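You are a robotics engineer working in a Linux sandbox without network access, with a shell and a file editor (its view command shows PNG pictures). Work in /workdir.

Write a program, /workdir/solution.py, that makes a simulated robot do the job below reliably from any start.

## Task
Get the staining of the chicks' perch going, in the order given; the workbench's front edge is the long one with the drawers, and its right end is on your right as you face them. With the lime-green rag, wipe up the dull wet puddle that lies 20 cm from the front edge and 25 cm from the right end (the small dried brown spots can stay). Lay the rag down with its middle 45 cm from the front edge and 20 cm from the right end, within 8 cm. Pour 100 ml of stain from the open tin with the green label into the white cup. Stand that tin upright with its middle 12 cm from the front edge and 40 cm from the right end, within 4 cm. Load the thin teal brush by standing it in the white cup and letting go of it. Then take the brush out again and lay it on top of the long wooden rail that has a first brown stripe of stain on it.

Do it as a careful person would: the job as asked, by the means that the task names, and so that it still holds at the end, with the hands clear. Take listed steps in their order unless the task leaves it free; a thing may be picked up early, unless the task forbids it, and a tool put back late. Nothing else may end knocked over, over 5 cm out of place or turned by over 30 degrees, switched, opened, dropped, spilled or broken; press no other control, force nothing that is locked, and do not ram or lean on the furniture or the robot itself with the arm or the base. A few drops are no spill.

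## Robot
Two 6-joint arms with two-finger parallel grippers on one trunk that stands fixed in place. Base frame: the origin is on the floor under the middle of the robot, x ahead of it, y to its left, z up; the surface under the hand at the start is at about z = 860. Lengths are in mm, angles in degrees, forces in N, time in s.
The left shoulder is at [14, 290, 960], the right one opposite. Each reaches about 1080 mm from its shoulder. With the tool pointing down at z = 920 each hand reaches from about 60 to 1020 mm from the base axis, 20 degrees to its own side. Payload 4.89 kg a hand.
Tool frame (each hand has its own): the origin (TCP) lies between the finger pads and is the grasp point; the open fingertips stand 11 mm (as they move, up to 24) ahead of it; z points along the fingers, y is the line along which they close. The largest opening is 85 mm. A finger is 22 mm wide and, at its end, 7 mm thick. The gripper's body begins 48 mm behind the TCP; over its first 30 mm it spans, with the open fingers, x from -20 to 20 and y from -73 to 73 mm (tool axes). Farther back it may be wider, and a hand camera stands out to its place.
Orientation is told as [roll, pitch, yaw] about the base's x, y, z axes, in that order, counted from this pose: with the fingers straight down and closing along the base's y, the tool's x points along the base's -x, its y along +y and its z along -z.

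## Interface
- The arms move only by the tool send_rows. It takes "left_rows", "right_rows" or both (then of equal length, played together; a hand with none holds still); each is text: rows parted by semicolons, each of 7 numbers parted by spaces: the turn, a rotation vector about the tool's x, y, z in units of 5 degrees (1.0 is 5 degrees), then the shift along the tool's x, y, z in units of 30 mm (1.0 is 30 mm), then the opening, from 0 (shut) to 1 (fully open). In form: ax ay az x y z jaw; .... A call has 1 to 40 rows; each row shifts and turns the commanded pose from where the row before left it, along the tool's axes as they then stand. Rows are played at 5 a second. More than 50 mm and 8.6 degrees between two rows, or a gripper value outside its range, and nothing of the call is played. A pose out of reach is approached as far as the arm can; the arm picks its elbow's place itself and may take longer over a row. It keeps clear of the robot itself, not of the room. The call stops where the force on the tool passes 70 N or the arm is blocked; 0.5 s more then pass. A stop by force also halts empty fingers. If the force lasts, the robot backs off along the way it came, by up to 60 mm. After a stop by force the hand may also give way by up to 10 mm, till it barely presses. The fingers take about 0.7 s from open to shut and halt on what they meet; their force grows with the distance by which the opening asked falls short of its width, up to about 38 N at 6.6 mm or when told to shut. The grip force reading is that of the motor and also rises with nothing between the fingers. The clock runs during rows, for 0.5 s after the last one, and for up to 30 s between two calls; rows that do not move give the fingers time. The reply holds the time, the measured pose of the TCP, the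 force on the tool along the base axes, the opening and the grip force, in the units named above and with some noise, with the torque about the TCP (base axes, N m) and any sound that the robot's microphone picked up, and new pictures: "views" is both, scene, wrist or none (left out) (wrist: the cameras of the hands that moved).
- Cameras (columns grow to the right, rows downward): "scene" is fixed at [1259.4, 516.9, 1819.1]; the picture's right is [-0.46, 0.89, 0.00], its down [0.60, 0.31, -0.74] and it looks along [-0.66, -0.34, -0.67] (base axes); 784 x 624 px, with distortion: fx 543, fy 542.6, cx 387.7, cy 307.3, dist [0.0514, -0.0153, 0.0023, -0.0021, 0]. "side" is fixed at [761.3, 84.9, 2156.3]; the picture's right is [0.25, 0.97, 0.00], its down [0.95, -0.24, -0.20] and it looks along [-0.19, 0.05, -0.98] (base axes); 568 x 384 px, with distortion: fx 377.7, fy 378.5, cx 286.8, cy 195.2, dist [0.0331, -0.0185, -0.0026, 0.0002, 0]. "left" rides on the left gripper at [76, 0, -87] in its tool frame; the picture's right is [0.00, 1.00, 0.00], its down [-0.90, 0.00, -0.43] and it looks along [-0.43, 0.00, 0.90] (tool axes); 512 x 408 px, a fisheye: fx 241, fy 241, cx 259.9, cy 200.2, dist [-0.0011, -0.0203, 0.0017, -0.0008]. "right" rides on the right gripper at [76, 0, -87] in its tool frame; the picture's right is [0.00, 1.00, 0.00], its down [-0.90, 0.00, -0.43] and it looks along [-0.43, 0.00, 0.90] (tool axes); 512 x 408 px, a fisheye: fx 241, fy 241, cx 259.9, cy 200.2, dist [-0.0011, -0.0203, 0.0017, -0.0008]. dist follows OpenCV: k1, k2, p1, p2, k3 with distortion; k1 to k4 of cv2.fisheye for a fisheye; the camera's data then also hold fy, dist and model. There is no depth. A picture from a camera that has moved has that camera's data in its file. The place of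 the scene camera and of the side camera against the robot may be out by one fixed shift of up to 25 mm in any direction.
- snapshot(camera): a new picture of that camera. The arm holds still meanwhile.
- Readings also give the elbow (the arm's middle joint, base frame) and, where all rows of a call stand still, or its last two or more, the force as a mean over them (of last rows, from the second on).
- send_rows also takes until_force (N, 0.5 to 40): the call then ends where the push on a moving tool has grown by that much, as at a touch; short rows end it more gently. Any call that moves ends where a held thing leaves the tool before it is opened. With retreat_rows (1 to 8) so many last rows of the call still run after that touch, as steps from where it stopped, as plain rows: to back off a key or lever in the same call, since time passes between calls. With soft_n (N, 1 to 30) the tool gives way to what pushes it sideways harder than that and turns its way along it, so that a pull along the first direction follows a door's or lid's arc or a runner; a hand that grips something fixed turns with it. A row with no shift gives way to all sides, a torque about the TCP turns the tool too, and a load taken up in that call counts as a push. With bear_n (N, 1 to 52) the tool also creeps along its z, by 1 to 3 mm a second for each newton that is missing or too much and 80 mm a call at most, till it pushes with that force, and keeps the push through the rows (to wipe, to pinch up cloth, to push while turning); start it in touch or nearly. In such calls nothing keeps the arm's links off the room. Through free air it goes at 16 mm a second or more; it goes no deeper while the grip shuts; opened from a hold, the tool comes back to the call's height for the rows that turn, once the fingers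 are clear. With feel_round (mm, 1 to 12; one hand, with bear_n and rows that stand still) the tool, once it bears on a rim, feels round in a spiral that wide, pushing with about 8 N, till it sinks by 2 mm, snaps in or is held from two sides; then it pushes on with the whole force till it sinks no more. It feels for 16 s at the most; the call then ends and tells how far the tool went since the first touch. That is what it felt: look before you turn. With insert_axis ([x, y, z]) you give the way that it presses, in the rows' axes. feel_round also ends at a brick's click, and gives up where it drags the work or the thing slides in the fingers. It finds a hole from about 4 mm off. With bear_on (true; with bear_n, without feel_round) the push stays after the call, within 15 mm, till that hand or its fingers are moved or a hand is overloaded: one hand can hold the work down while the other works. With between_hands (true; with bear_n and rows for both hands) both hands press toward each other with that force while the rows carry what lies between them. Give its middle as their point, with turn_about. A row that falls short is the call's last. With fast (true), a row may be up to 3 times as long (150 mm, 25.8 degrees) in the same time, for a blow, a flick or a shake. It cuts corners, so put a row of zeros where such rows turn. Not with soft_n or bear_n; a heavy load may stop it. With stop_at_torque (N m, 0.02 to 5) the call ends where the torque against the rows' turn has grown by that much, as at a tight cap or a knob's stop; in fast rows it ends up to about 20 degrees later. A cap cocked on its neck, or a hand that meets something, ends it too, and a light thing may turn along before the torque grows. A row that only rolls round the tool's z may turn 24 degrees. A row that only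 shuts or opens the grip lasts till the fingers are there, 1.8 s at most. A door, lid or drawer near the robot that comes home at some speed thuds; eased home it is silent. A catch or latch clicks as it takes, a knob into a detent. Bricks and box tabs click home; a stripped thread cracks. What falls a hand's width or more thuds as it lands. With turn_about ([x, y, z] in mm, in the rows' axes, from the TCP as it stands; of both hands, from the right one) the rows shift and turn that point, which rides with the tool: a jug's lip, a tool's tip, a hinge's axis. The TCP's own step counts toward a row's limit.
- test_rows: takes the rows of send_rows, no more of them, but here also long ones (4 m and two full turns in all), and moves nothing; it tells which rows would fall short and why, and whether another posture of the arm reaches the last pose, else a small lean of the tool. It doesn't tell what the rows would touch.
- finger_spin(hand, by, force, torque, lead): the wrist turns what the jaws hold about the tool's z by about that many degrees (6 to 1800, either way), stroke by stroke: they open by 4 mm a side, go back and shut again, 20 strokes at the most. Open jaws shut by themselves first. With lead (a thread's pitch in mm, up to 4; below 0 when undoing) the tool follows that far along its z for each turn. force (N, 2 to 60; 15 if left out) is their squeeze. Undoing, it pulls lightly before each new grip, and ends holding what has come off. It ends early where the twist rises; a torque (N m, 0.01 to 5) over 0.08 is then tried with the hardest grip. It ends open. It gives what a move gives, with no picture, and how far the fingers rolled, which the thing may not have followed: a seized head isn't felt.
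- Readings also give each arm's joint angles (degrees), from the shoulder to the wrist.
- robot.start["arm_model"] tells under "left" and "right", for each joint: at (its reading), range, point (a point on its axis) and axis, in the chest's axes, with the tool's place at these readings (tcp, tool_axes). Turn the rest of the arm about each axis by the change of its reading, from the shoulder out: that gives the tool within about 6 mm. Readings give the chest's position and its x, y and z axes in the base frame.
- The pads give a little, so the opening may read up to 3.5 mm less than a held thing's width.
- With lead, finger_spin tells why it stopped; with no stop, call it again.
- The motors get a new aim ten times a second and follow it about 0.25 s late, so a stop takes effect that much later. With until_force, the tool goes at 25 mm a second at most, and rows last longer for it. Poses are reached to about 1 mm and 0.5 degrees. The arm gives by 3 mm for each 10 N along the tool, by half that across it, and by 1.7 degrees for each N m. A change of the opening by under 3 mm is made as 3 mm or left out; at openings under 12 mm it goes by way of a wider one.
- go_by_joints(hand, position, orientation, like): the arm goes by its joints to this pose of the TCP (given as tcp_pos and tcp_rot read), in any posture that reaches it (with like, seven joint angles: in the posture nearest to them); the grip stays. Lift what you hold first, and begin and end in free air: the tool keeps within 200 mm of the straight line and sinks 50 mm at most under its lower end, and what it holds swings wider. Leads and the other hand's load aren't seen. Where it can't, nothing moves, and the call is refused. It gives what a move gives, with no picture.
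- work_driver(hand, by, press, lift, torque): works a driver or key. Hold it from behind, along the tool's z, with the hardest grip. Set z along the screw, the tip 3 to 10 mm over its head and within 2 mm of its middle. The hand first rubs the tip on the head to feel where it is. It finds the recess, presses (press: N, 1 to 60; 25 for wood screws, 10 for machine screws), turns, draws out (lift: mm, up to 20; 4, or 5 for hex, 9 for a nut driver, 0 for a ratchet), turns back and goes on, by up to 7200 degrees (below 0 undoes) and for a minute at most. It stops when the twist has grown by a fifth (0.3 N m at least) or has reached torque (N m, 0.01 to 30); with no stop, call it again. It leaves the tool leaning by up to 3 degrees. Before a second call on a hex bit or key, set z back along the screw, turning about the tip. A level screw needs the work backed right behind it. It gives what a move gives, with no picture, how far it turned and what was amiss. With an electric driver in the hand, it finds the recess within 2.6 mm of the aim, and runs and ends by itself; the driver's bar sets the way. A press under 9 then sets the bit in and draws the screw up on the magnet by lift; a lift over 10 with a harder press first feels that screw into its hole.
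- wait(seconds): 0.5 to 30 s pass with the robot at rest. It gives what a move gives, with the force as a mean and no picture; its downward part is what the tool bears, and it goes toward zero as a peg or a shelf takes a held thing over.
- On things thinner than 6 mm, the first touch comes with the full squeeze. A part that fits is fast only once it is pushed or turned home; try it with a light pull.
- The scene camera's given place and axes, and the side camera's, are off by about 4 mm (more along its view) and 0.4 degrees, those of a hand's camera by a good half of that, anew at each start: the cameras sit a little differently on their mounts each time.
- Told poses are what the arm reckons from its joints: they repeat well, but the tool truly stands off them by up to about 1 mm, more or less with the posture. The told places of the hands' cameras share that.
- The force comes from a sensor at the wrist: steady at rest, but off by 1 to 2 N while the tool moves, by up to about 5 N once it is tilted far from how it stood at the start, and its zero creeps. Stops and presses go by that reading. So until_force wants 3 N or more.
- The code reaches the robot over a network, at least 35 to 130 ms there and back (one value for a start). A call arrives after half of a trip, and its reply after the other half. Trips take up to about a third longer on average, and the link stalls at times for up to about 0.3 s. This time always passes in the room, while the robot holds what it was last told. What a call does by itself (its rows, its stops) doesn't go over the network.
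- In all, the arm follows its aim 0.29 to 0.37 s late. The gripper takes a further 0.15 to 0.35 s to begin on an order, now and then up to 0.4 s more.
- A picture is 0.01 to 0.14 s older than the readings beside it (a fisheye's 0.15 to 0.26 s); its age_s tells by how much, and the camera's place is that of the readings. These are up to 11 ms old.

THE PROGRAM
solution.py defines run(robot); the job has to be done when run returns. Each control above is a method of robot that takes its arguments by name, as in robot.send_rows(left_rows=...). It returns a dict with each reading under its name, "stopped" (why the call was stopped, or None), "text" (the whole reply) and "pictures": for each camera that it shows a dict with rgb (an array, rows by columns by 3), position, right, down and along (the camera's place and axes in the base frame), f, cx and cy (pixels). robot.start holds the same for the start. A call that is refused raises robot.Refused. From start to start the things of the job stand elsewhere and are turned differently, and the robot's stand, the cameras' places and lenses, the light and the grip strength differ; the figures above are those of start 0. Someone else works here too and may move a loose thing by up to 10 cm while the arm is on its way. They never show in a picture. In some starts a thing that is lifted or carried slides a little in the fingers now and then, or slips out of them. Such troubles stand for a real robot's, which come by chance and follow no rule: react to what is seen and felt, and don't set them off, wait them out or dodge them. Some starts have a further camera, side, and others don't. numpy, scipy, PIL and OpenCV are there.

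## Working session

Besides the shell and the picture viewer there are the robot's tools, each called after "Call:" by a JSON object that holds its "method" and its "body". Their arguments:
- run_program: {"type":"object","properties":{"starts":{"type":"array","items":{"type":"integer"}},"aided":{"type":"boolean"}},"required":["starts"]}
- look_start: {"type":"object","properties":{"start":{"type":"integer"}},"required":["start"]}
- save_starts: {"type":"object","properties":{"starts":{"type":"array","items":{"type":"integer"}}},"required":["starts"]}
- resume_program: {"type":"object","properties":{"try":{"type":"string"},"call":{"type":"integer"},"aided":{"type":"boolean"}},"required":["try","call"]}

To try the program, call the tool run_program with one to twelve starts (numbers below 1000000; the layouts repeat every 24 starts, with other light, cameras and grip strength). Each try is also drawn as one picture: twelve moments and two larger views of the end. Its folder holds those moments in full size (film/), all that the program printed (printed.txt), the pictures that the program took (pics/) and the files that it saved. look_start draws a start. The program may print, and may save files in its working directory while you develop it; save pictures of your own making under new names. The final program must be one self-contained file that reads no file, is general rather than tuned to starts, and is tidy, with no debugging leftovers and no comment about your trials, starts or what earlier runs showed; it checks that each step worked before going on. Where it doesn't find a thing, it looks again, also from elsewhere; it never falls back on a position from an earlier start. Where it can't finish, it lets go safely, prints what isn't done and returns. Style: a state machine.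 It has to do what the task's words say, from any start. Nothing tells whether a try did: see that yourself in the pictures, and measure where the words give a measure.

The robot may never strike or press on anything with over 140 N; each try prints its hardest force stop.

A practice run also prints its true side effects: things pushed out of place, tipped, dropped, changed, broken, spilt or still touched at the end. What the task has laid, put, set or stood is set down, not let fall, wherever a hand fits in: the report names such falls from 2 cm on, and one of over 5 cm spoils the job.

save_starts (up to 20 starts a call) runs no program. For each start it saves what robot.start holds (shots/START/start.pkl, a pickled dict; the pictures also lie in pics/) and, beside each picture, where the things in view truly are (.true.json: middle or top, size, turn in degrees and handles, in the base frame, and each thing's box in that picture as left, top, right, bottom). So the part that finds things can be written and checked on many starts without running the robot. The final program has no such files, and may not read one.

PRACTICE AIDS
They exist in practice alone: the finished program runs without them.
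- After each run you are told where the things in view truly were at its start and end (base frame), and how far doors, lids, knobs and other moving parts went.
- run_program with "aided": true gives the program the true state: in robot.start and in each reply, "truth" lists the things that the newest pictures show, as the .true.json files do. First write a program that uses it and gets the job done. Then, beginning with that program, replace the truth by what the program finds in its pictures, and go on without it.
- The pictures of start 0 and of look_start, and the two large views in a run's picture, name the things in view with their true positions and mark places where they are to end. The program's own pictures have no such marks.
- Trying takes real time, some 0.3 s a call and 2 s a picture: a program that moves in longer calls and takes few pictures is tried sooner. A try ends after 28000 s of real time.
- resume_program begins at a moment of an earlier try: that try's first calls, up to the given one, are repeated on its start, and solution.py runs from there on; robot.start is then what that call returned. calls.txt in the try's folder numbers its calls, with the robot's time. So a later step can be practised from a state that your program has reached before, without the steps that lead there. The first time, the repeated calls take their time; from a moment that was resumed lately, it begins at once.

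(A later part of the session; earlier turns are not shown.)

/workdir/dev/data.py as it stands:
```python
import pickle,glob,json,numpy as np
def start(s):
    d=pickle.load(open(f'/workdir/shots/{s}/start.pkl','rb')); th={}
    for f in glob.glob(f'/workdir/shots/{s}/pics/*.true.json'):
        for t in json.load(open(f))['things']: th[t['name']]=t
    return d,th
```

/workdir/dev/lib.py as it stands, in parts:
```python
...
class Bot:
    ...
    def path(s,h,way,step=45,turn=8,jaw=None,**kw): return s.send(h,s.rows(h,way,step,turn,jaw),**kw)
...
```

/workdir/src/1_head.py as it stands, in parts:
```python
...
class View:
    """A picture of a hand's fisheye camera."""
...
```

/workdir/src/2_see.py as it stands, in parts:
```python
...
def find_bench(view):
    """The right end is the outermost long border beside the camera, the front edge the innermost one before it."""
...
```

Call:
{"method": "run_program", "body": {"starts": [0,67,71,19,43,47,27,31,32,37,38,46], "aided": true}}

```text
start 0: the program ran to its end; ended at 113 s after 47 calls; force stops 0; side effects: spilled 104 ml or g; something was spilt; picture: runs/012_start0/film.png
truly, at the start (base frame, mm): microfibre rag middle [822.0, -362.0, 863.0], its own corners [[688.0, -243.0, 863.0], [701.0, -486.0, 863.0], [947.0, -476.0, 863.0], [935.0, -232.0, 863.0]], 100% lying open; workbench top [595.0, 270.0, 860.0], turned -90.0 degrees; open stain tin middle [482.0, -95.0, 918.0], turned 155.0 degrees; stain cup middle [381.0, 47.0, 896.0], turned -104.0 degrees; teal brush middle [374.0, 336.0, 865.0], turned -164.0 degrees; long perch rail middle [540.0, 400.0, 879.0], turned -90.0 degrees; red brush middle [650.0, 130.0, 865.0], turned -86.0 degrees; wide paint brush middle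 [715.0, 120.0, 868.0], turned -87.0 degrees
truly, at the end (base frame, mm): microfibre rag middle [822.0, -362.0, 863.0], its own corners [[688.0, -243.0, 863.0], [701.0, -486.0, 863.0], [947.0, -476.0, 863.0], [935.0, -232.0, 863.0]], 100% lying open; workbench top [595.0, 270.0, 860.0], turned -90.0 degrees; open stain tin middle [330.0, -132.0, 918.0], turned 158.0 degrees; stain cup middle [381.0, 47.0, 896.0], turned -104.0 degrees; teal brush middle [374.0, 336.0, 865.0], turned -164.0 degrees; long perch rail middle [540.0, 400.0, 879.0], turned -90.0 degrees; stirring stick middle [285.0, 620.0, 862.0], turned -90.0 degrees; red brush middle [650.0, 130.0, 865.0], turned -86.0 degrees; sanding block middle [685.0, 370.0, 875.0], turned -96.0 degrees
truly, parts that move: right bench drawer slides from 0 (shut) to 330 (open) mm: 0 at the start, 0 to 0 on the way, 0 at the end
28.9 35.4 41.9 47.4 51.5 55.0 58.3 59.4 59.6

start 67: the program ran to its end; ended at 323 s after 171 calls; force stops 0; side effects: none; picture: runs/012_start67/film.png
truly, at the start (base frame, mm): microfibre rag middle [822.0, -262.0, 863.0], its own corners [[688.0, -143.0, 863.0], [701.0, -386.0, 863.0], [947.0, -376.0, 863.0], [935.0, -132.0, 863.0]], 100% lying open; workbench top [595.0, 370.0, 860.0], turned -90.0 degrees; open stain tin middle [491.0, 30.0, 918.0], turned -165.0 degrees; stain cup middle [395.0, 178.0, 896.0], turned 75.0 degrees; teal brush middle [289.0, 427.0, 865.0], turned -1.0 degrees; long perch rail middle [540.0, 500.0, 879.0], turned -90.0 degrees; red brush middle [650.0, 230.0, 865.0], turned -86.0 degrees
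truly, at the end (base frame, mm): microfibre rag middle [652.0, -259.0, 882.0], its own corners [[618.0, -255.0, 862.0], [635.0, -270.0, 863.0], [718.0, -255.0, 863.0], [696.0, -201.0, 863.0]], 28% lying open; workbench top [595.0, 370.0, 860.0], turned -90.0 degrees; open stain tin middle [333.0, -28.0, 918.0], turned -163.0 degrees; stain cup middle [395.0, 178.0, 896.0], turned 75.0 degrees; teal brush middle [542.0, 517.0, 903.0], turned -89.0 degrees; long perch rail middle [540.0, 500.0, 879.0], turned -90.0 degrees; stirring stick middle [285.0, 720.0, 862.0], turned -90.0 degrees; middle bench drawer middle [416.0, 370.0, 730.0], slid to 0.0 (shut 0.0, open 330.0); sanding block middle [685.0, 470.0, 875.0], turned -96.0 degrees
truly, parts that move: middle bench drawer slides from 0 (shut) to 330 (open) mm: 0 at the start, 0 to 0 on the way, 0 at the end; right bench drawer slides from 0 (shut) to 330 (open) mm: 0 at the start, 0 to 0 on the way, 0 at the end; drill chuck turns from 0 (shut) to 360 (open) degrees: 0 at the start, 0 to 0 on the way, 0 at the end; left bench drawer slides from 0 (shut) to 330 (open) mm: 0 at the start, 0 to 0 on the way, 0 at the end; drill trigger slides from 0 (shut) to 8 (open) mm: -0 at the start, -0 to -0 on the way, -0 at the end; drill direction switch slides from 0 (shut) to 8 (open) mm: 0 at the start, 0 to 0 on the way, 0 at the end
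Poured 100 ml.
The job is done.

start 71: the program ran to its end; ended at 280 s after 153 calls; force stops 0; side effects: none; picture: runs/012_start71/film.png
truly, at the start (base frame, mm): microfibre rag middle [872.0, -412.0, 863.0], its own corners [[738.0, -293.0, 863.0], [751.0, -536.0, 863.0], [997.0, -526.0, 863.0], [985.0, -282.0, 863.0]], 100% lying open; workbench top [645.0, 220.0, 860.0], turned -90.0 degrees; open stain tin middle [552.0, -124.0, 918.0], turned 111.0 degrees; stain cup middle [393.0, -11.0, 896.0], turned -75.0 degrees; teal brush middle [299.0, 100.0, 865.0], turned -91.0 degrees; long perch rail middle [527.0, 340.0, 879.0], turned -92.0 degrees; red brush middle [700.0, 80.0, 865.0], turned -86.0 degrees
truly, at the end (base frame, mm): microfibre rag middle [705.0, -413.0, 880.0], its own corners [[630.0, -382.0, 863.0], [692.0, -434.0, 862.0], [774.0, -407.0, 863.0], [754.0, -398.0, 863.0]], 26% lying open; workbench top [645.0, 220.0, 860.0], turned -90.0 degrees; open stain tin middle [380.0, -181.0, 918.0], turned 113.0 degrees; stain cup middle [393.0, -11.0, 896.0], turned -75.0 degrees; teal brush middle [519.0, 363.0, 903.0], turned -91.0 degrees; long perch rail middle [527.0, 340.0, 879.0], turned -92.0 degrees; stirring stick middle [335.0, 570.0, 862.0], turned -90.0 degrees
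truly, parts that move: right bench drawer slides from 0 (shut) to 330 (open) mm: 0 at the start, 0 to 0 on the way, 0 at the end; middle bench drawer slides from 0 (shut) to 330 (open) mm: 0 at the start, 0 to 0 on the way, 0 at the end; drill chuck turns from 0 (shut) to 360 (open) degrees: 0 at the start, 0 to 0 on the way, 0 at the end; left bench drawer slides from 0 (shut) to 330 (open) mm: 0 at the start, 0 to 0 on the way, 0 at the end; drill trigger slides from 0 (shut) to 8 (open) mm: -0 at the start, -0 to -0 on the way, -0 at the end; drill direction switch slides from 0 (shut) to 8 (open) mm: 0 at the start, 0 to 0 on the way, 0 at the end
Poured 101 ml.
The job is done.

start 19: the program ran to its end; ended at 315 s after 166 calls; force stops 0; side effects: none; picture: runs/012_start19/film.png
truly, at the start (base frame, mm): microfibre rag middle [822.0, -262.0, 863.0], its own corners [[688.0, -143.0, 863.0], [701.0, -386.0, 863.0], [947.0, -376.0, 863.0], [935.0, -132.0, 863.0]], 100% lying open; workbench top [595.0, 370.0, 860.0], turned -90.0 degrees; open stain tin middle [491.0, 30.0, 918.0], turned -165.0 degrees; stain cup middle [395.0, 178.0, 896.0], turned 75.0 degrees; teal brush middle [289.0, 427.0, 865.0], turned -1.0 degrees; long perch rail middle [540.0, 500.0, 879.0], turned -90.0 degrees; red brush middle [650.0, 230.0, 865.0], turned -86.0 degrees; wide paint brush middle [715.0, 220.0, 868.0], turned -87.0 degrees; right bench drawer middle [416.0, -90.0, 730.0], slid to 0.0 (shut 0.0, open 330.0)
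truly, at the end (base frame, mm): microfibre rag middle [652.0, -239.0, 879.0], its own corners [[593.0, -244.0, 868.0], [634.0, -261.0, 863.0], [712.0, -274.0, 863.0], [665.0, -216.0, 862.0]], 33% lying open; workbench top [595.0, 370.0, 860.0], turned -90.0 degrees; open stain tin middle [327.0, -28.0, 918.0], turned -160.0 degrees; stain cup middle [395.0, 178.0, 896.0], turned 75.0 degrees; teal brush middle [536.0, 516.0, 903.0], turned -89.0 degrees; long perch rail middle [540.0, 500.0, 879.0], turned -90.0 degrees; stirring stick middle [285.0, 720.0, 862.0], turned -90.0 degrees; middle bench drawer middle [416.0, 370.0, 730.0], slid to 0.0 (shut 0.0, open 330.0); sanding block middle [685.0, 470.0, 875.0], turned -96.0 degrees
truly, parts that move: right bench drawer slides from 0 (shut) to 330 (open) mm: 0 at the start, 0 to 0 on the way, 0 at the end; middle bench drawer slides from 0 (shut) to 330 (open) mm: 0 at the start, 0 to 0 on the way, 0 at the end; drill chuck turns from 0 (shut) to 360 (open) degrees: 0 at the start, 0 to 0 on the way, 0 at the end; left bench drawer slides from 0 (shut) to 330 (open) mm: 0 at the start, 0 to 0 on the way, 0 at the end; drill trigger slides from 0 (shut) to 8 (open) mm: -0 at the start, -0 to -0 on the way, -0 at the end; drill direction switch slides from 0 (shut) to 8 (open) mm: 0 at the start, 0 to 0 on the way, 0 at the end
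Poured 102 ml.
The job is done.

start 43: the program ran to its end; ended at 314 s after 166 calls; force stops 0; side effects: none; picture: runs/012_start43/film.png
truly, at the start (base frame, mm): microfibre rag middle [822.0, -262.0, 863.0], its own corners [[688.0, -143.0, 863.0], [701.0, -387.0, 863.0], [947.0, -376.0, 863.0], [935.0, -133.0, 863.0]], 100% lying open; workbench top [595.0, 370.0, 860.0], turned -90.0 degrees; open stain tin middle [491.0, 30.0, 918.0], turned -165.0 degrees; stain cup middle [395.0, 178.0, 896.0], turned 75.0 degrees; teal brush middle [289.0, 427.0, 865.0], turned -1.0 degrees; long perch rail middle [540.0, 500.0, 879.0], turned -90.0 degrees; red brush middle [650.0, 230.0, 865.0], turned -86.0 degrees; sanding block middle [685.0, 470.0, 875.0], turned -96.0 degrees; wide paint brush middle [715.0, 220.0, 868.0], turned -87.0 degrees
truly, at the end (base frame, mm): microfibre rag middle [668.0, -261.0, 881.0], its own corners [[580.0, -255.0, 863.0], [645.0, -288.0, 862.0], [737.0, -247.0, 863.0], [723.0, -220.0, 863.0]], 29% lying open; workbench top [595.0, 370.0, 860.0], turned -90.0 degrees; open stain tin middle [334.0, -32.0, 918.0], turned -165.0 degrees; stain cup middle [395.0, 178.0, 896.0], turned 75.0 degrees; teal brush middle [540.0, 512.0, 903.0], turned -90.0 degrees; long perch rail middle [540.0, 500.0, 879.0], turned -90.0 degrees; stirring stick middle [285.0, 720.0, 862.0], turned -90.0 degrees; middle bench drawer middle [416.0, 370.0, 730.0], slid to 0.0 (shut 0.0, open 330.0); sanding block middle [685.0, 470.0, 875.0], turned -96.0 degrees
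truly, parts that move: middle bench drawer slides from 0 (shut) to 330 (open) mm: 0 at the start, 0 to 0 on the way, 0 at the end; right bench drawer slides from 0 (shut) to 330 (open) mm: 0 at the start, 0 to 0 on the way, 0 at the end; left bench drawer slides from 0 (shut) to 330 (open) mm: 0 at the start, 0 to 0 on the way, 0 at the end; drill chuck turns from 0 (shut) to 360 (open) degrees: 0 at the start, 0 to 0 on the way, 0 at the end; drill trigger slides from 0 (shut) to 8 (open) mm: -0 at the start, -0 to -0 on the way, -0 at the end; drill direction switch slides from 0 (shut) to 8 (open) mm: 0 at the start, 0 to 0 on the way, 0 at the end
Poured 98 ml.
The job is done.

start 47: the program ran to its end; ended at 289 s after 157 calls; force stops 0; side effects: none; picture: runs/012_start47/film.png
truly, at the start (base frame, mm): microfibre rag middle [872.0, -412.0, 863.0], its own corners [[738.0, -293.0, 863.0], [751.0, -536.0, 863.0], [997.0, -526.0, 863.0], [985.0, -282.0, 863.0]], 100% lying open; workbench top [645.0, 220.0, 860.0], turned -90.0 degrees; open stain tin middle [552.0, -124.0, 918.0], turned 111.0 degrees; stain cup middle [393.0, -11.0, 896.0], turned -75.0 degrees; teal brush middle [299.0, 100.0, 865.0], turned -91.0 degrees; long perch rail middle [527.0, 340.0, 879.0], turned -92.0 degrees
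truly, at the end (base frame, mm): microfibre rag middle [708.0, -388.0, 880.0], its own corners [[674.0, -334.0, 863.0], [648.0, -416.0, 863.0], [724.0, -437.0, 864.0], [772.0, -371.0, 863.0]], 32% lying open; workbench top [645.0, 220.0, 860.0], turned -90.0 degrees; open stain tin middle [382.0, -181.0, 918.0], turned 113.0 degrees; stain cup middle [393.0, -11.0, 896.0], turned -75.0 degrees; teal brush middle [527.0, 358.0, 903.0], turned -91.0 degrees; long perch rail middle [527.0, 340.0, 879.0], turned -92.0 degrees; stirring stick middle [335.0, 570.0, 862.0], turned -90.0 degrees
truly, parts that move: right bench drawer slides from 0 (shut) to 330 (open) mm: 0 at the start, 0 to 0 on the way, 0 at the end; middle bench drawer slides from 0 (shut) to 330 (open) mm: 0 at the start, 0 to 0 on the way, 0 at the end; drill chuck turns from 0 (shut) to 360 (open) degrees: 0 at the start, 0 to 0 on the way, 0 at the end; drill trigger slides from 0 (shut) to 8 (open) mm: -0 at the start, -0 to -0 on the way, -0 at the end; drill direction switch slides from 0 (shut) to 8 (open) mm: 0 at the start, 0 to 0 on the way, 0 at the end
Poured 98 ml.
The job is done.

start 27: the program ran to its end; ended at 275 s after 150 calls; force stops 0; side effects: none; picture: runs/012_start27/film.png
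truly, at the start (base frame, mm): microfibre rag middle [822.0, -262.0, 863.0], its own corners [[688.0, -143.0, 863.0], [701.0, -387.0, 863.0], [947.0, -376.0, 863.0], [935.0, -133.0, 863.0]], 100% lying open; workbench top [595.0, 370.0, 860.0], turned -90.0 degrees; open stain tin middle [530.0, 10.0, 918.0], turned -90.0 degrees; stain cup middle [393.0, 123.0, 896.0], turned 57.0 degrees; teal brush middle [252.0, 268.0, 865.0], turned -116.0 degrees; long perch rail middle [540.0, 500.0, 879.0], turned -90.0 degrees; red brush middle [650.0, 230.0, 865.0], turned -86.0 degrees; wide paint brush middle [715.0, 220.0, 868.0], turned -87.0 degrees; sanding block middle [685.0, 470.0, 875.0], turned -96.0 degrees
truly, at the end (base frame, mm): microfibre rag middle [642.0, -250.0, 881.0], its own corners [[591.0, -245.0, 866.0], [619.0, -264.0, 863.0], [700.0, -261.0, 869.0], [669.0, -200.0, 863.0]], 28% lying open; workbench top [595.0, 370.0, 860.0], turned -90.0 degrees; open stain tin middle [308.0, -31.0, 918.0], turned -90.0 degrees; stain cup middle [393.0, 123.0, 896.0], turned 57.0 degrees; teal brush middle [542.0, 511.0, 903.0], turned -91.0 degrees; long perch rail middle [540.0, 500.0, 879.0], turned -90.0 degrees; stirring stick middle [285.0, 720.0, 862.0], turned -90.0 degrees; middle bench drawer middle [416.0, 370.0, 730.0], slid to 0.0 (shut 0.0, open 330.0); sanding block middle [685.0, 470.0, 875.0], turned -96.0 degrees
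truly, parts that move: middle bench drawer slides from 0 (shut) to 330 (open) mm: 0 at the start, 0 to 0 on the way, 0 at the end; right bench drawer slides from 0 (shut) to 330 (open) mm: 0 at the start, 0 to 0 on the way, 0 at the end; drill chuck turns from 0 (shut) to 360 (open) degrees: 0 at the start, 0 to 0 on the way, 0 at the end; drill trigger slides from 0 (shut) to 8 (open) mm: -0 at the start, -0 to -0 on the way, -0 at the end
Poured 102 ml.
The job is done.

start 31: the program ran to its end; ended at 275 s after 147 calls; force stops 0; side effects: none; picture: runs/012_start31/film.png
truly, at the start (base frame, mm): microfibre rag middle [922.0, -462.0, 863.0], its own corners [[788.0, -343.0, 863.0], [801.0, -586.0, 863.0], [1047.0, -576.0, 863.0], [1035.0, -332.0, 863.0]], 100% lying open; workbench top [695.0, 170.0, 860.0], turned -90.0 degrees; open stain tin middle [630.0, -190.0, 918.0], turned -90.0 degrees; stain cup middle [425.0, -51.0, 896.0], turned 87.0 degrees; teal brush middle [382.0, 56.0, 865.0], turned -159.0 degrees; long perch rail middle [640.0, 300.0, 879.0], turned -90.0 degrees
truly, at the end (base frame, mm): microfibre rag middle [761.0, -465.0, 880.0], its own corners [[694.0, -399.0, 863.0], [716.0, -481.0, 868.0], [771.0, -482.0, 863.0], [863.0, -412.0, 863.0]], 31% lying open; workbench top [695.0, 170.0, 860.0], turned -90.0 degrees; open stain tin middle [427.0, -226.0, 918.0], turned -88.0 degrees; stain cup middle [425.0, -51.0, 896.0], turned 87.0 degrees; teal brush middle [639.0, 310.0, 903.0], turned -87.0 degrees; long perch rail middle [640.0, 300.0, 879.0], turned -90.0 degrees; stirring stick middle [385.0, 520.0, 862.0], turned -90.0 degrees
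truly, parts that move: right bench drawer slides from 0 (shut) to 330 (open) mm: 0 at the start, 0 to 0 on the way, 0 at the end; middle bench drawer slides from 0 (shut) to 330 (open) mm: 0 at the start, 0 to 0 on the way, 0 at the end; drill chuck turns from 0 (shut) to 360 (open) degrees: 0 at the start, 0 to 0 on the way, 0 at the end; drill trigger slides from 0 (shut) to 8 (open) mm: -0 at the start, -0 to -0 on the way, -0 at the end; drill direction switch slides from 0 (shut) to 8 (open) mm: 0 at the start, 0 to 0 on the way, 0 at the end
Poured 99 ml.
The job is done.

start 32: the program ran to its end; ended at 281 s after 151 calls; force stops 0; side effects: none; picture: runs/012_start32/film.png
truly, at the start (base frame, mm): microfibre rag middle [972.0, -262.0, 863.0], its own corners [[838.0, -143.0, 863.0], [851.0, -387.0, 863.0], [1097.0, -376.0, 863.0], [1085.0, -133.0, 863.0]], 100% lying open; workbench top [745.0, 370.0, 860.0], turned -90.0 degrees; open stain tin middle [615.0, 16.0, 918.0], turned 25.0 degrees; stain cup middle [553.0, 189.0, 896.0], turned 48.0 degrees; teal brush middle [533.0, 402.0, 865.0], turned -152.0 degrees; long perch rail middle [690.0, 500.0, 879.0], turned -90.0 degrees
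truly, at the end (base frame, mm): microfibre rag middle [825.0, -237.0, 880.0], its own corners [[730.0, -235.0, 863.0], [763.0, -264.0, 863.0], [808.0, -255.0, 865.0], [868.0, -202.0, 862.0]], 29% lying open; workbench top [745.0, 370.0, 860.0], turned -90.0 degrees; open stain tin middle [480.0, -40.0, 918.0], turned 28.0 degrees; stain cup middle [553.0, 190.0, 896.0], turned 47.0 degrees; teal brush middle [689.0, 513.0, 903.0], turned -91.0 degrees; long perch rail middle [690.0, 500.0, 879.0], turned -90.0 degrees; stirring stick middle [435.0, 720.0, 862.0], turned -90.0 degrees
truly, parts that move: right bench drawer slides from 0 (shut) to 330 (open) mm: 0 at the start, 0 to 0 on the way, 0 at the end; middle bench drawer slides from 0 (shut) to 330 (open) mm: 0 at the start, 0 to 0 on the way, 0 at the end; drill chuck turns from 0 (shut) to 360 (open) degrees: 0 at the start, 0 to 0 on the way, 0 at the end; drill trigger slides from 0 (shut) to 8 (open) mm: -0 at the start, -0 to -0 on the way, -0 at the end; drill direction switch slides from 0 (shut) to 8 (open) mm: 0 at the start, 0 to 0 on the way, 0 at the end
Poured 100 ml.
The job is done.

start 37: the program ran to its end; ended at 320 s after 172 calls; force stops 0; side effects: none; picture: runs/012_start37/film.png
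truly, at the start (base frame, mm): microfibre rag middle [822.0, -262.0, 863.0], its own corners [[688.0, -143.0, 863.0], [701.0, -387.0, 863.0], [947.0, -376.0, 863.0], [935.0, -133.0, 863.0]], 100% lying open; workbench top [595.0, 370.0, 860.0], turned -90.0 degrees; open stain tin middle [493.0, -6.0, 918.0], turned 130.0 degrees; stain cup middle [427.0, 123.0, 896.0], turned 84.0 degrees; teal brush middle [334.0, 397.0, 865.0], turned -148.0 degrees; long perch rail middle [540.0, 500.0, 879.0], turned -90.0 degrees; red brush middle [650.0, 230.0, 865.0], turned -86.0 degrees; wide paint brush middle [715.0, 220.0, 868.0], turned -87.0 degrees
truly, at the end (base frame, mm): microfibre rag middle [651.0, -262.0, 878.0], its own corners [[566.0, -239.0, 863.0], [640.0, -276.0, 862.0], [720.0, -238.0, 864.0], [690.0, -242.0, 863.0]], 30% lying open; workbench top [595.0, 370.0, 860.0], turned -90.0 degrees; open stain tin middle [327.0, -33.0, 918.0], turned 132.0 degrees; stain cup middle [427.0, 123.0, 896.0], turned 84.0 degrees; teal brush middle [540.0, 515.0, 903.0], turned -90.0 degrees; long perch rail middle [540.0, 500.0, 879.0], turned -90.0 degrees; stirring stick middle [285.0, 720.0, 862.0], turned -90.0 degrees; middle bench drawer middle [416.0, 370.0, 730.0], slid to 0.0 (shut 0.0, open 330.0); sanding block middle [685.0, 470.0, 875.0], turned -96.0 degrees
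truly, parts that move: middle bench drawer slides from 0 (shut) to 330 (open) mm: 0 at the start, 0 to 0 on the way, 0 at the end; right bench drawer slides from 0 (shut) to 330 (open) mm: 0 at the start, 0 to 0 on the way, 0 at the end; drill chuck turns from 0 (shut) to 360 (open) degrees: 0 at the start, 0 to 0 on the way, 0 at the end; drill trigger slides from 0 (shut) to 8 (open) mm: -0 at the start, -0 to -0 on the way, -0 at the end; drill direction switch slides from 0 (shut) to 8 (open) mm: 0 at the start, 0 to 0 on the way, 0 at the end
Poured 100 ml.
lay_brush: stopped in row 6 (left hand): the held thing left the tool; the commanded pose is now the measured one
The job is done.

start 38: the program ran to its end; ended at 309 s after 170 calls; force stops 0; side effects: none; picture: runs/012_start38/film.png
truly, at the start (base frame, mm): microfibre rag middle [972.0, -412.0, 863.0], its own corners [[838.0, -293.0, 863.0], [851.0, -537.0, 863.0], [1097.0, -526.0, 863.0], [1085.0, -283.0, 863.0]], 100% lying open; workbench top [745.0, 220.0, 860.0], turned -90.0 degrees; open stain tin middle [648.0, -115.0, 918.0], turned -161.0 degrees; stain cup middle [516.0, -41.0, 896.0], turned 84.0 degrees; teal brush middle [464.0, 248.0, 865.0], turned 154.0 degrees; long perch rail middle [669.0, 342.0, 879.0], turned 94.0 degrees
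truly, at the end (base frame, mm): microfibre rag middle [826.0, -403.0, 879.0], its own corners [[743.0, -419.0, 863.0], [787.0, -429.0, 863.0], [823.0, -395.0, 863.0], [856.0, -390.0, 862.0]], 26% lying open; workbench top [745.0, 220.0, 860.0], turned -90.0 degrees; open stain tin middle [649.0, -112.0, 918.0], turned -158.0 degrees; stain cup middle [516.0, -41.0, 896.0], turned 84.0 degrees; teal brush middle [464.0, 248.0, 865.0], turned 154.0 degrees; long perch rail middle [669.0, 342.0, 879.0], turned 94.0 degrees; stirring stick middle [435.0, 570.0, 862.0], turned -90.0 degrees
truly, parts that move: right bench drawer slides from 0 (shut) to 330 (open) mm: 0 at the start, 0 to 0 on the way, 0 at the end; middle bench drawer slides from 0 (shut) to 330 (open) mm: 0 at the start, 0 to 0 on the way, 0 at the end
pour: the cup has moved, or its level is not to be seen
pour: the cup has moved, or its level is not to be seen
pour: the cup has moved, or its level is not to be seen
pour: the cup has moved, or its level is not to be seen
pour: the cup has moved, or its level is not to be seen
pour: the cup has moved, or its level is not to be seen
Not done: pour the stain, stand the tin, load the brush, lay the brush on the rail

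start 46: the program ran to its end; ended at 294 s after 157 calls; force stops 0; side effects: none; picture: runs/012_start46/film.png
truly, at the start (base frame, mm): microfibre rag middle [822.0, -362.0, 863.0], its own corners [[688.0, -243.0, 863.0], [701.0, -487.0, 863.0], [947.0, -476.0, 863.0], [935.0, -233.0, 863.0]], 100% lying open; workbench top [595.0, 270.0, 860.0], turned -90.0 degrees; open stain tin middle [505.0, -68.0, 918.0], turned -5.0 degrees; stain cup middle [409.0, 74.0, 896.0], turned -178.0 degrees; teal brush middle [331.0, 267.0, 865.0], turned -47.0 degrees; long perch rail middle [573.0, 405.0, 879.0], turned 91.0 degrees; red brush middle [650.0, 130.0, 865.0], turned -86.0 degrees; wide paint brush middle [715.0, 120.0, 868.0], turned -87.0 degrees
truly, at the end (base frame, mm): microfibre rag middle [657.0, -349.0, 880.0], its own corners [[618.0, -305.0, 863.0], [599.0, -382.0, 863.0], [757.0, -343.0, 863.0], [712.0, -353.0, 862.0]], 29% lying open; workbench top [595.0, 270.0, 860.0], turned -90.0 degrees; open stain tin middle [332.0, -131.0, 918.0], turned -2.0 degrees; stain cup middle [409.0, 74.0, 896.0], turned -178.0 degrees; teal brush middle [577.0, 428.0, 903.0], turned -91.0 degrees; long perch rail middle [573.0, 405.0, 879.0], turned 91.0 degrees; stirring stick middle [285.0, 620.0, 862.0], turned -90.0 degrees; sanding block middle [685.0, 370.0, 875.0], turned -96.0 degrees
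truly, parts that move: right bench drawer slides from 0 (shut) to 330 (open) mm: 0 at the start, 0 to 0 on the way, 0 at the end; middle bench drawer slides from 0 (shut) to 330 (open) mm: 0 at the start, 0 to 0 on the way, 0 at the end; drill chuck turns from 0 (shut) to 360 (open) degrees: 0 at the start, 0 to 0 on the way, 0 at the end; drill trigger slides from 0 (shut) to 8 (open) mm: -0 at the start, -0 to -0 on the way, -0 at the end
Poured 105 ml.
The job is done.
```

```bash
cd /workdir; python dev/pour.py 012_start38 | cut -c1-1500; python dev/show.py 012_start38 | cut -c1-2200; cat > dev/bench.py <<'EOF'
import sys,time,pickle,glob,copy; sys.path.insert(0,'dev')
from data import *; from show import *; from lib import R_of
exec(''.join(open(f'src/{n}.py').read() for n in('1_head','2_see','3_arm','4_job')))
np.set_printoptions(precision=0,suppress=True,linewidth=200)
for r in sorted(sum((glob.glob(f'runs/{a}*') for a in sys.argv[1:]),[])):
    L=pickle.load(open(r+'/log.pkl','rb')); o=[]
    d0,th=start(int(r.split('start')[1])%24); w=th['workbench']['top']; c=np.array([w[0]-385,w[1]-800,860.])
    for l in L:
        if l['tag']=='survey':
            b=find_bench(View(l['pic'])); o.append(b and '%s %.1f'%((b.corner-c)[:2],b.angle))
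    print(r[5:],*o,end=' || ')
EOF
python dev/bench.py 009 010 012
```

```text
012_start38 first 30.0 19.8(21):-1 None None None 19.9(21):-2 None None None 20.1(22):-1 None None None 19.9(21):-1 None None None 20.2(22):-1 None None None 19.7(21):-1 None None None
012_start38 [(0, 'survey', 'right'), (1, 'survey', 'right'), (2, 'survey', 'right'), (3, 'survey/sees_wet', 'right'), (4, 'take_rag/search', 'right'), (5, 'take_rag/close_in', 'right'), (6, 'take_rag', 'right'), (7, 'check_rag/sees_wet', 'right'), (8, 'check_rag', 'right'), (9, 'watch_cup/seek_cup/search', 'left'), (10, 'watch_cup/close_in', 'left'), (11, 'watch_cup/read_level', 'left'), (12, 'take_tin/seek_tin/search', 'right'), (13, 'take_tin/close_in', 'right'), (14, 'take_tin', 'right'), (15, 'take_tin/tin_label/look_at_load', 'right'), (16, 'take_tin/check_tin_hold/tin_label/look_at_load', 'right'), (17, 'pour/check_tin_hold/tin_label/look_at_load', 'right'), (18, 'pour/poured/read_level', 'left'), (19, 'pour/check_tin_hold/tin_label/look_at_load', 'right'), (20, 'pour/poured/read_level', 'left'), (21, 'pour/poured/read_level', 'left'), (22, 'pour/poured/read_level', 'left'), (23, 'watch_cup/seek_cup/search', 'left'), (24, 'watch_cup/close_in', 'left'), (25, 'pour/check_tin_hold/tin_label/look_at_load', 'right'), (26, 'pour/poured/read_level', 'left'), (27, 'pour/check_tin_hold/tin_label/look_at_load', 'right'), (28, 'pour/poured/read_level', 'left'), (29, 'pour/poured/read_level', 'left'), (30, 'pour/poured/read_level', 'left'), (31, 'watch_cup/seek_cup/search', 'left'), (32, 'watch_cup/close_in', 'left'), (33, 'pour/check_tin_hold/tin_label/look_at_load', 'right'), (34, 'pour/poured/read_level', 'left'), (35, 'pour/check_tin_hold/tin_label/look_at_load', 'right'), (36, 'pour/poured/read_level', 'left'),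 (37, 'pour/poured/read_level', 'left'), (38, 'pour/poured/read_level', 'left'), (39, 'watch_cup/seek_cup/search', 'left'), (40, 'watch_cup/close_in', 'left'), (41, 'pour/check_tin_hold/tin_label/look_at_load', 'right'), (42, 'pour/poured/read_level', 'left'), (43, 'pour/check_tin_hold/tin_label/look_at_load', 'right'), (44, 'pour/poured/read_level', 'left'), (45, 'pour/poured/read_level', 'left'), (46, 'pour/poured/read_level', 'left'), (47, 'watch_cup/seek_cup/search', 'left'), (48, 'watch_cup/close_in', 'left'), (49, 'pour/check_tin_hold/tin_label/look_at_load', 'right'), (50, 'pour/poured/read_level', 'left'), (51, 'pour/check_tin_hold/tin_label/look_at
009_start25 [0. 2.] 0.0 [-1.  3.] 0.0 || 009_start26 [ 0. -3.] 0.5 [-2. -4.] 0.5 || 009_start28 [-0.  0.] -0.5 [ 5. -5.] 0.0 || 009_start29 [0. 1.] 0.5 [-2. -1.] 0.0 || 009_start3 [-1. -0.] 0.0 [-27.  10.] -5.0 [-17.   5.] -1.0 || 009_start30 [ 4. -4.] 0.5 [  6. -10.] 1.5 || 009_start33 [-4. -0.] 0.0 [-1. -5.] 0.5 || 009_start34 [-5. -3.] 0.0 [-2. -6.] 0.0 || 009_start35 [-3.  1.] -0.5 [-2. -2.] 0.5 || 009_start36 [-1.  5.] -0.5 [1. 2.] -0.5 || 009_start39 [1. 0.] 0.5 [-2.  8.] -1.5 || 009_start8 [-5.  2.] -1.0 [ -3. -13.] -0.5 || 010_start0 [-2.  2.] -0.5 [ 2. -3.] 0.5 || 010_start51 [ 4. -5.] 0.0 [-23.   7.] -5.0 [-14.   2.] -1.0 || 010_start55 [-1. -3.] -0.5 [-5. -5.] 0.0 || 010_start61 [ 2. -4.] 1.0 [-30.  10.] -5.0 [-16.   7.] -1.0 || 010_start62 [-3. -0.] 0.0 [-44.   1.] -0.5 [1. 3.] -0.5 || 010_start64 [-3. -3.] 0.0 [-3. -4.] 0.0 || 010_start65 [ 2. -6.] 1.0 [-29.  12.] -5.5 [-20.   4.] -1.0 || 010_start66 [ 0. -5.] 0.0 [-1. -9.] 0.5 || 010_start67 [ 3. -7.] 1.0 [-28.   8.] -5.0 [-17.   4.] -1.0 || 010_start68 [ 3. -2.] 0.0 [ 3. -2.] 0.0 || 010_start69 [-6.  3.] -0.5 [-6. -1.] 0.5 || 010_start71 [-1.  2.] -1.0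 [-1. -3.] 0.0 || 012_start0 [-2.  2.] -0.5 [ 2. -5.] 0.5 || 012_start19 [-0. -7.] 1.0 [-28.   7.] -4.5 [-21.   8.] -1.5 || 012_start27 [-22. -12.] 2.0 [-27.   8.] -5.0 [-19.   8.] -1.5 || 012_start31 [-2.  3.] 0.0 [-3. -0.] 0.5 || 012_start32 [ 1. -6.] 1.5 [-12. -12.] -3.0 || 012_start37 [ 2. -5.] 0.0 [-24.   4.] -4.5 [-13.  -1.] -0.5 || 012_start38 [-5. -2.] 0.0 [-45.  -1.] 0.0 [-2.  1.] -0.5 || 012_start43 [-1. -2.] -0.5 [-28.   9.] -5.5 [-2.  1.] -1.0 || 012_start46 [-2.  1.] -0.5 [ 1. -2.] 0.0 || 012_start47 [ 1. -1.] -0.5 [-1. -2.] 0.0 || 012_start67 [ 3. -7.] 1.0 [-22.   3.] -4.0 [-15.  12.] -2.0 || 012_start71 [ 3. -3.] 0.5 [-1. -2.] 0.0 || 
```

```bash
cd /workdir && ls && wc -l src/*.py && cat src/1_head.py
```

```text
dev
pics
runs
shots
solution.py
src
start0
v
  149 src/1_head.py
  249 src/2_see.py
  113 src/3_arm.py
  570 src/4_job.py
 1081 total
"""Get the staining of the perch going: wipe, lay the rag, pour, stand the tin, load the brush, lay it.

The right hand works the rag and the tin, the left hand watches the pour and works the brush.
Everything is found in the pictures of the two hand cameras. Lengths are in mm and angles in
degrees, in the robot's base frame unless a name says otherwise.
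"""
from collections import Counter
from dataclasses import dataclass

import cv2
import numpy as np
from scipy.ndimage import gaussian_filter1d, maximum_filter
from scipy.optimize import brentq, least_squares
from scipy.spatial.transform import Rotation, Slerp

# The task: places are (from the front edge, from the right end).
PUDDLE_PLACE = (200.0, 250.0)
RAG_PLACE = (450.0, 200.0)
TIN_PLACE = (120.0, 400.0)
POUR_ML = 100.0

# The things.
BENCH_Z = 860.0
BENCH_SIZE = (770.0, 1600.0)
TIN_HEIGHT, TIN_RIM, TIN_WALL, TIN_BORE, TIN_DEPTH = 116.0, 44.8, 42.0, 41.5, 114.0
TIN_TOP = BENCH_Z + TIN_HEIGHT
CUP_TOP, CUP_RIM, CUP_BORE, CUP_TAPER = BENCH_Z + 72.0, 49.1, 46.0, 0.11
TIN_EDGES = (TIN_BORE - 1.0, TIN_RIM + 0.4)  # the radii between which a rim looks bright
CUP_EDGES = (CUP_BORE - 1.5, CUP_RIM + 0.2)
BRUSH_HEAD, BRUSH_HANDLE, BRUSH_RADIUS = 64.0, 135.0, 5.0
RAIL_TOP, RAIL_WIDTH = BENCH_Z + 38.0, 89.0

# The robot.
UP = np.array([0.0, 0.0, 1.0])
DOWN = np.diag([-1.0, 1.0, -1.0])
CAMERA_IN_TOOL = np.array([76.0, 0.0, -87.0])
FINGERTIP = 24.0
SHOULDER_Z, ARM_LENGTH = 960.0, 790.0
WRIST_HEIGHT, WRIST_LENGTH, WRIST_OFFSET = 242.0, 100.0, 130.0
TRAVEL_Z, PARK_Z = BENCH_Z + 190.0, BENCH_Z + 300.0


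class Trouble(Exception):
    """A step did not work."""


# ---------------------------------------------------------------- geometry

def unit(v):
    return np.asarray(v, float) / np.linalg.norm(v)


def heading(angle):
    """Level unit vector(s) at this angle from the base's x."""
    a = np.radians(angle)
    return np.stack([np.cos(a), np.sin(a), np.zeros_like(a)], -1)


def bearing(v):
    return float(np.degrees(np.arctan2(v[1], v[0])))


def at_height(point, z):
    return np.array([point[0], point[1], z], float)


def apart(a, b):
    """Distance as seen from above."""
    return float(np.hypot(a[0] - b[0], a[1] - b[1]))


def turn(axis, angle):
    return Rotation.from_rotvec(unit(axis) * np.radians(angle)).as_matrix()


def tool_axes(z, x):
    """The tool's orientation with its fingers along z and its camera on the side of x."""
    z = unit(z)
    x = unit(x - z * np.dot(x, z))
    return np.column_stack([x, np.cross(z, x), z])


def camera_pose(position, axes=DOWN):
    """The tool's pose that puts its camera at this position."""
    return np.asarray(position, float) - axes @ CAMERA_IN_TOOL, axes


@dataclass
class Bench:
    """The bench top, by its front right corner and the bearing of its right end."""
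    corner: np.ndarray
    angle: float

    def point(self, place, z=BENCH_Z):
        return at_height(self.corner + place[0] * heading(self.angle) + place[1] * heading(self.angle + 90), z)

    def holds(self, points, margin=0.0):
        offset = points - self.corner
        back, left = offset @ heading(self.angle), offset @ heading(self.angle + 90)
        return ((back > -margin) & (back < BENCH_SIZE[0] + margin)
                & (left > -margin) & (left < BENCH_SIZE[1] + margin))


class View:
    """A picture of a hand's fisheye camera."""

    def __init__(self, picture):
        self.rgb = np.asarray(picture["rgb"], np.float32)
        self.position = np.array(picture["position"], float)
        self.axes = np.array([picture["right"], picture["down"], picture["along"]], float)
        self.focal = np.array([picture["f"], picture.get("fy", picture["f"])])
        self.centre = np.array([picture["cx"], picture["cy"]])
        self.lens = np.r_[np.array(picture["dist"], float)[3::-1], 1.0]

    def pixels(self, points):
        local = (points - self.position) @ self.axes.T
        side = np.hypot(local[..., 0], local[..., 1]) + 1e-9
        angle = np.arctan2(side, local[..., 2])
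        scale = angle * np.polyval(self.lens, angle ** 2) / side
        return local[..., :2] * scale[..., None] * self.focal + self.centre

    def rays(self, pixels):
        flat = (np.asarray(pixels, float) - self.centre) / self.focal
        bent = np.hypot(flat[..., 0], flat[..., 1]) + 1e-9
        angle = bent
        for _ in range(8):
            angle = bent / np.polyval(self.lens, angle ** 2)
        side = flat * (np.sin(angle) / bent)[..., None]
        return np.concatenate([side, np.cos(angle)[..., None]], -1) @ self.axes

    def shows(self, points):
        """Whether the points lie inside the picture and the lens's circle."""
        pixels = self.pixels(points)
        inside = ((pixels > 1) & (pixels < np.array(self.rgb.shape[1::-1]) - 2)).all(-1)
        return inside & (np.linalg.norm((pixels - self.centre) / self.focal, axis=-1) < 1.0)

    def colours(self, points):
        pixels = self.pixels(points).astype(np.float32).reshape(len(points), -1, 2)
        found = cv2.remap(self.rgb, pixels[..., 0], pixels[..., 1], cv2.INTER_LINEAR)
        return found.reshape(points.shape)

    def plan(self, middle, half, step, angle=0.0):
        """The level plane through middle as seen from above: its points and their colours."""
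        half = np.broadcast_to(half, 2)
        first, second = (np.arange(-h, h + step / 2, step) for h in half)
        points = (middle + first[:, None, None] * heading(angle) + second[None, :, None] * heading(angle + 90))
        return points, self.colours(points)
```

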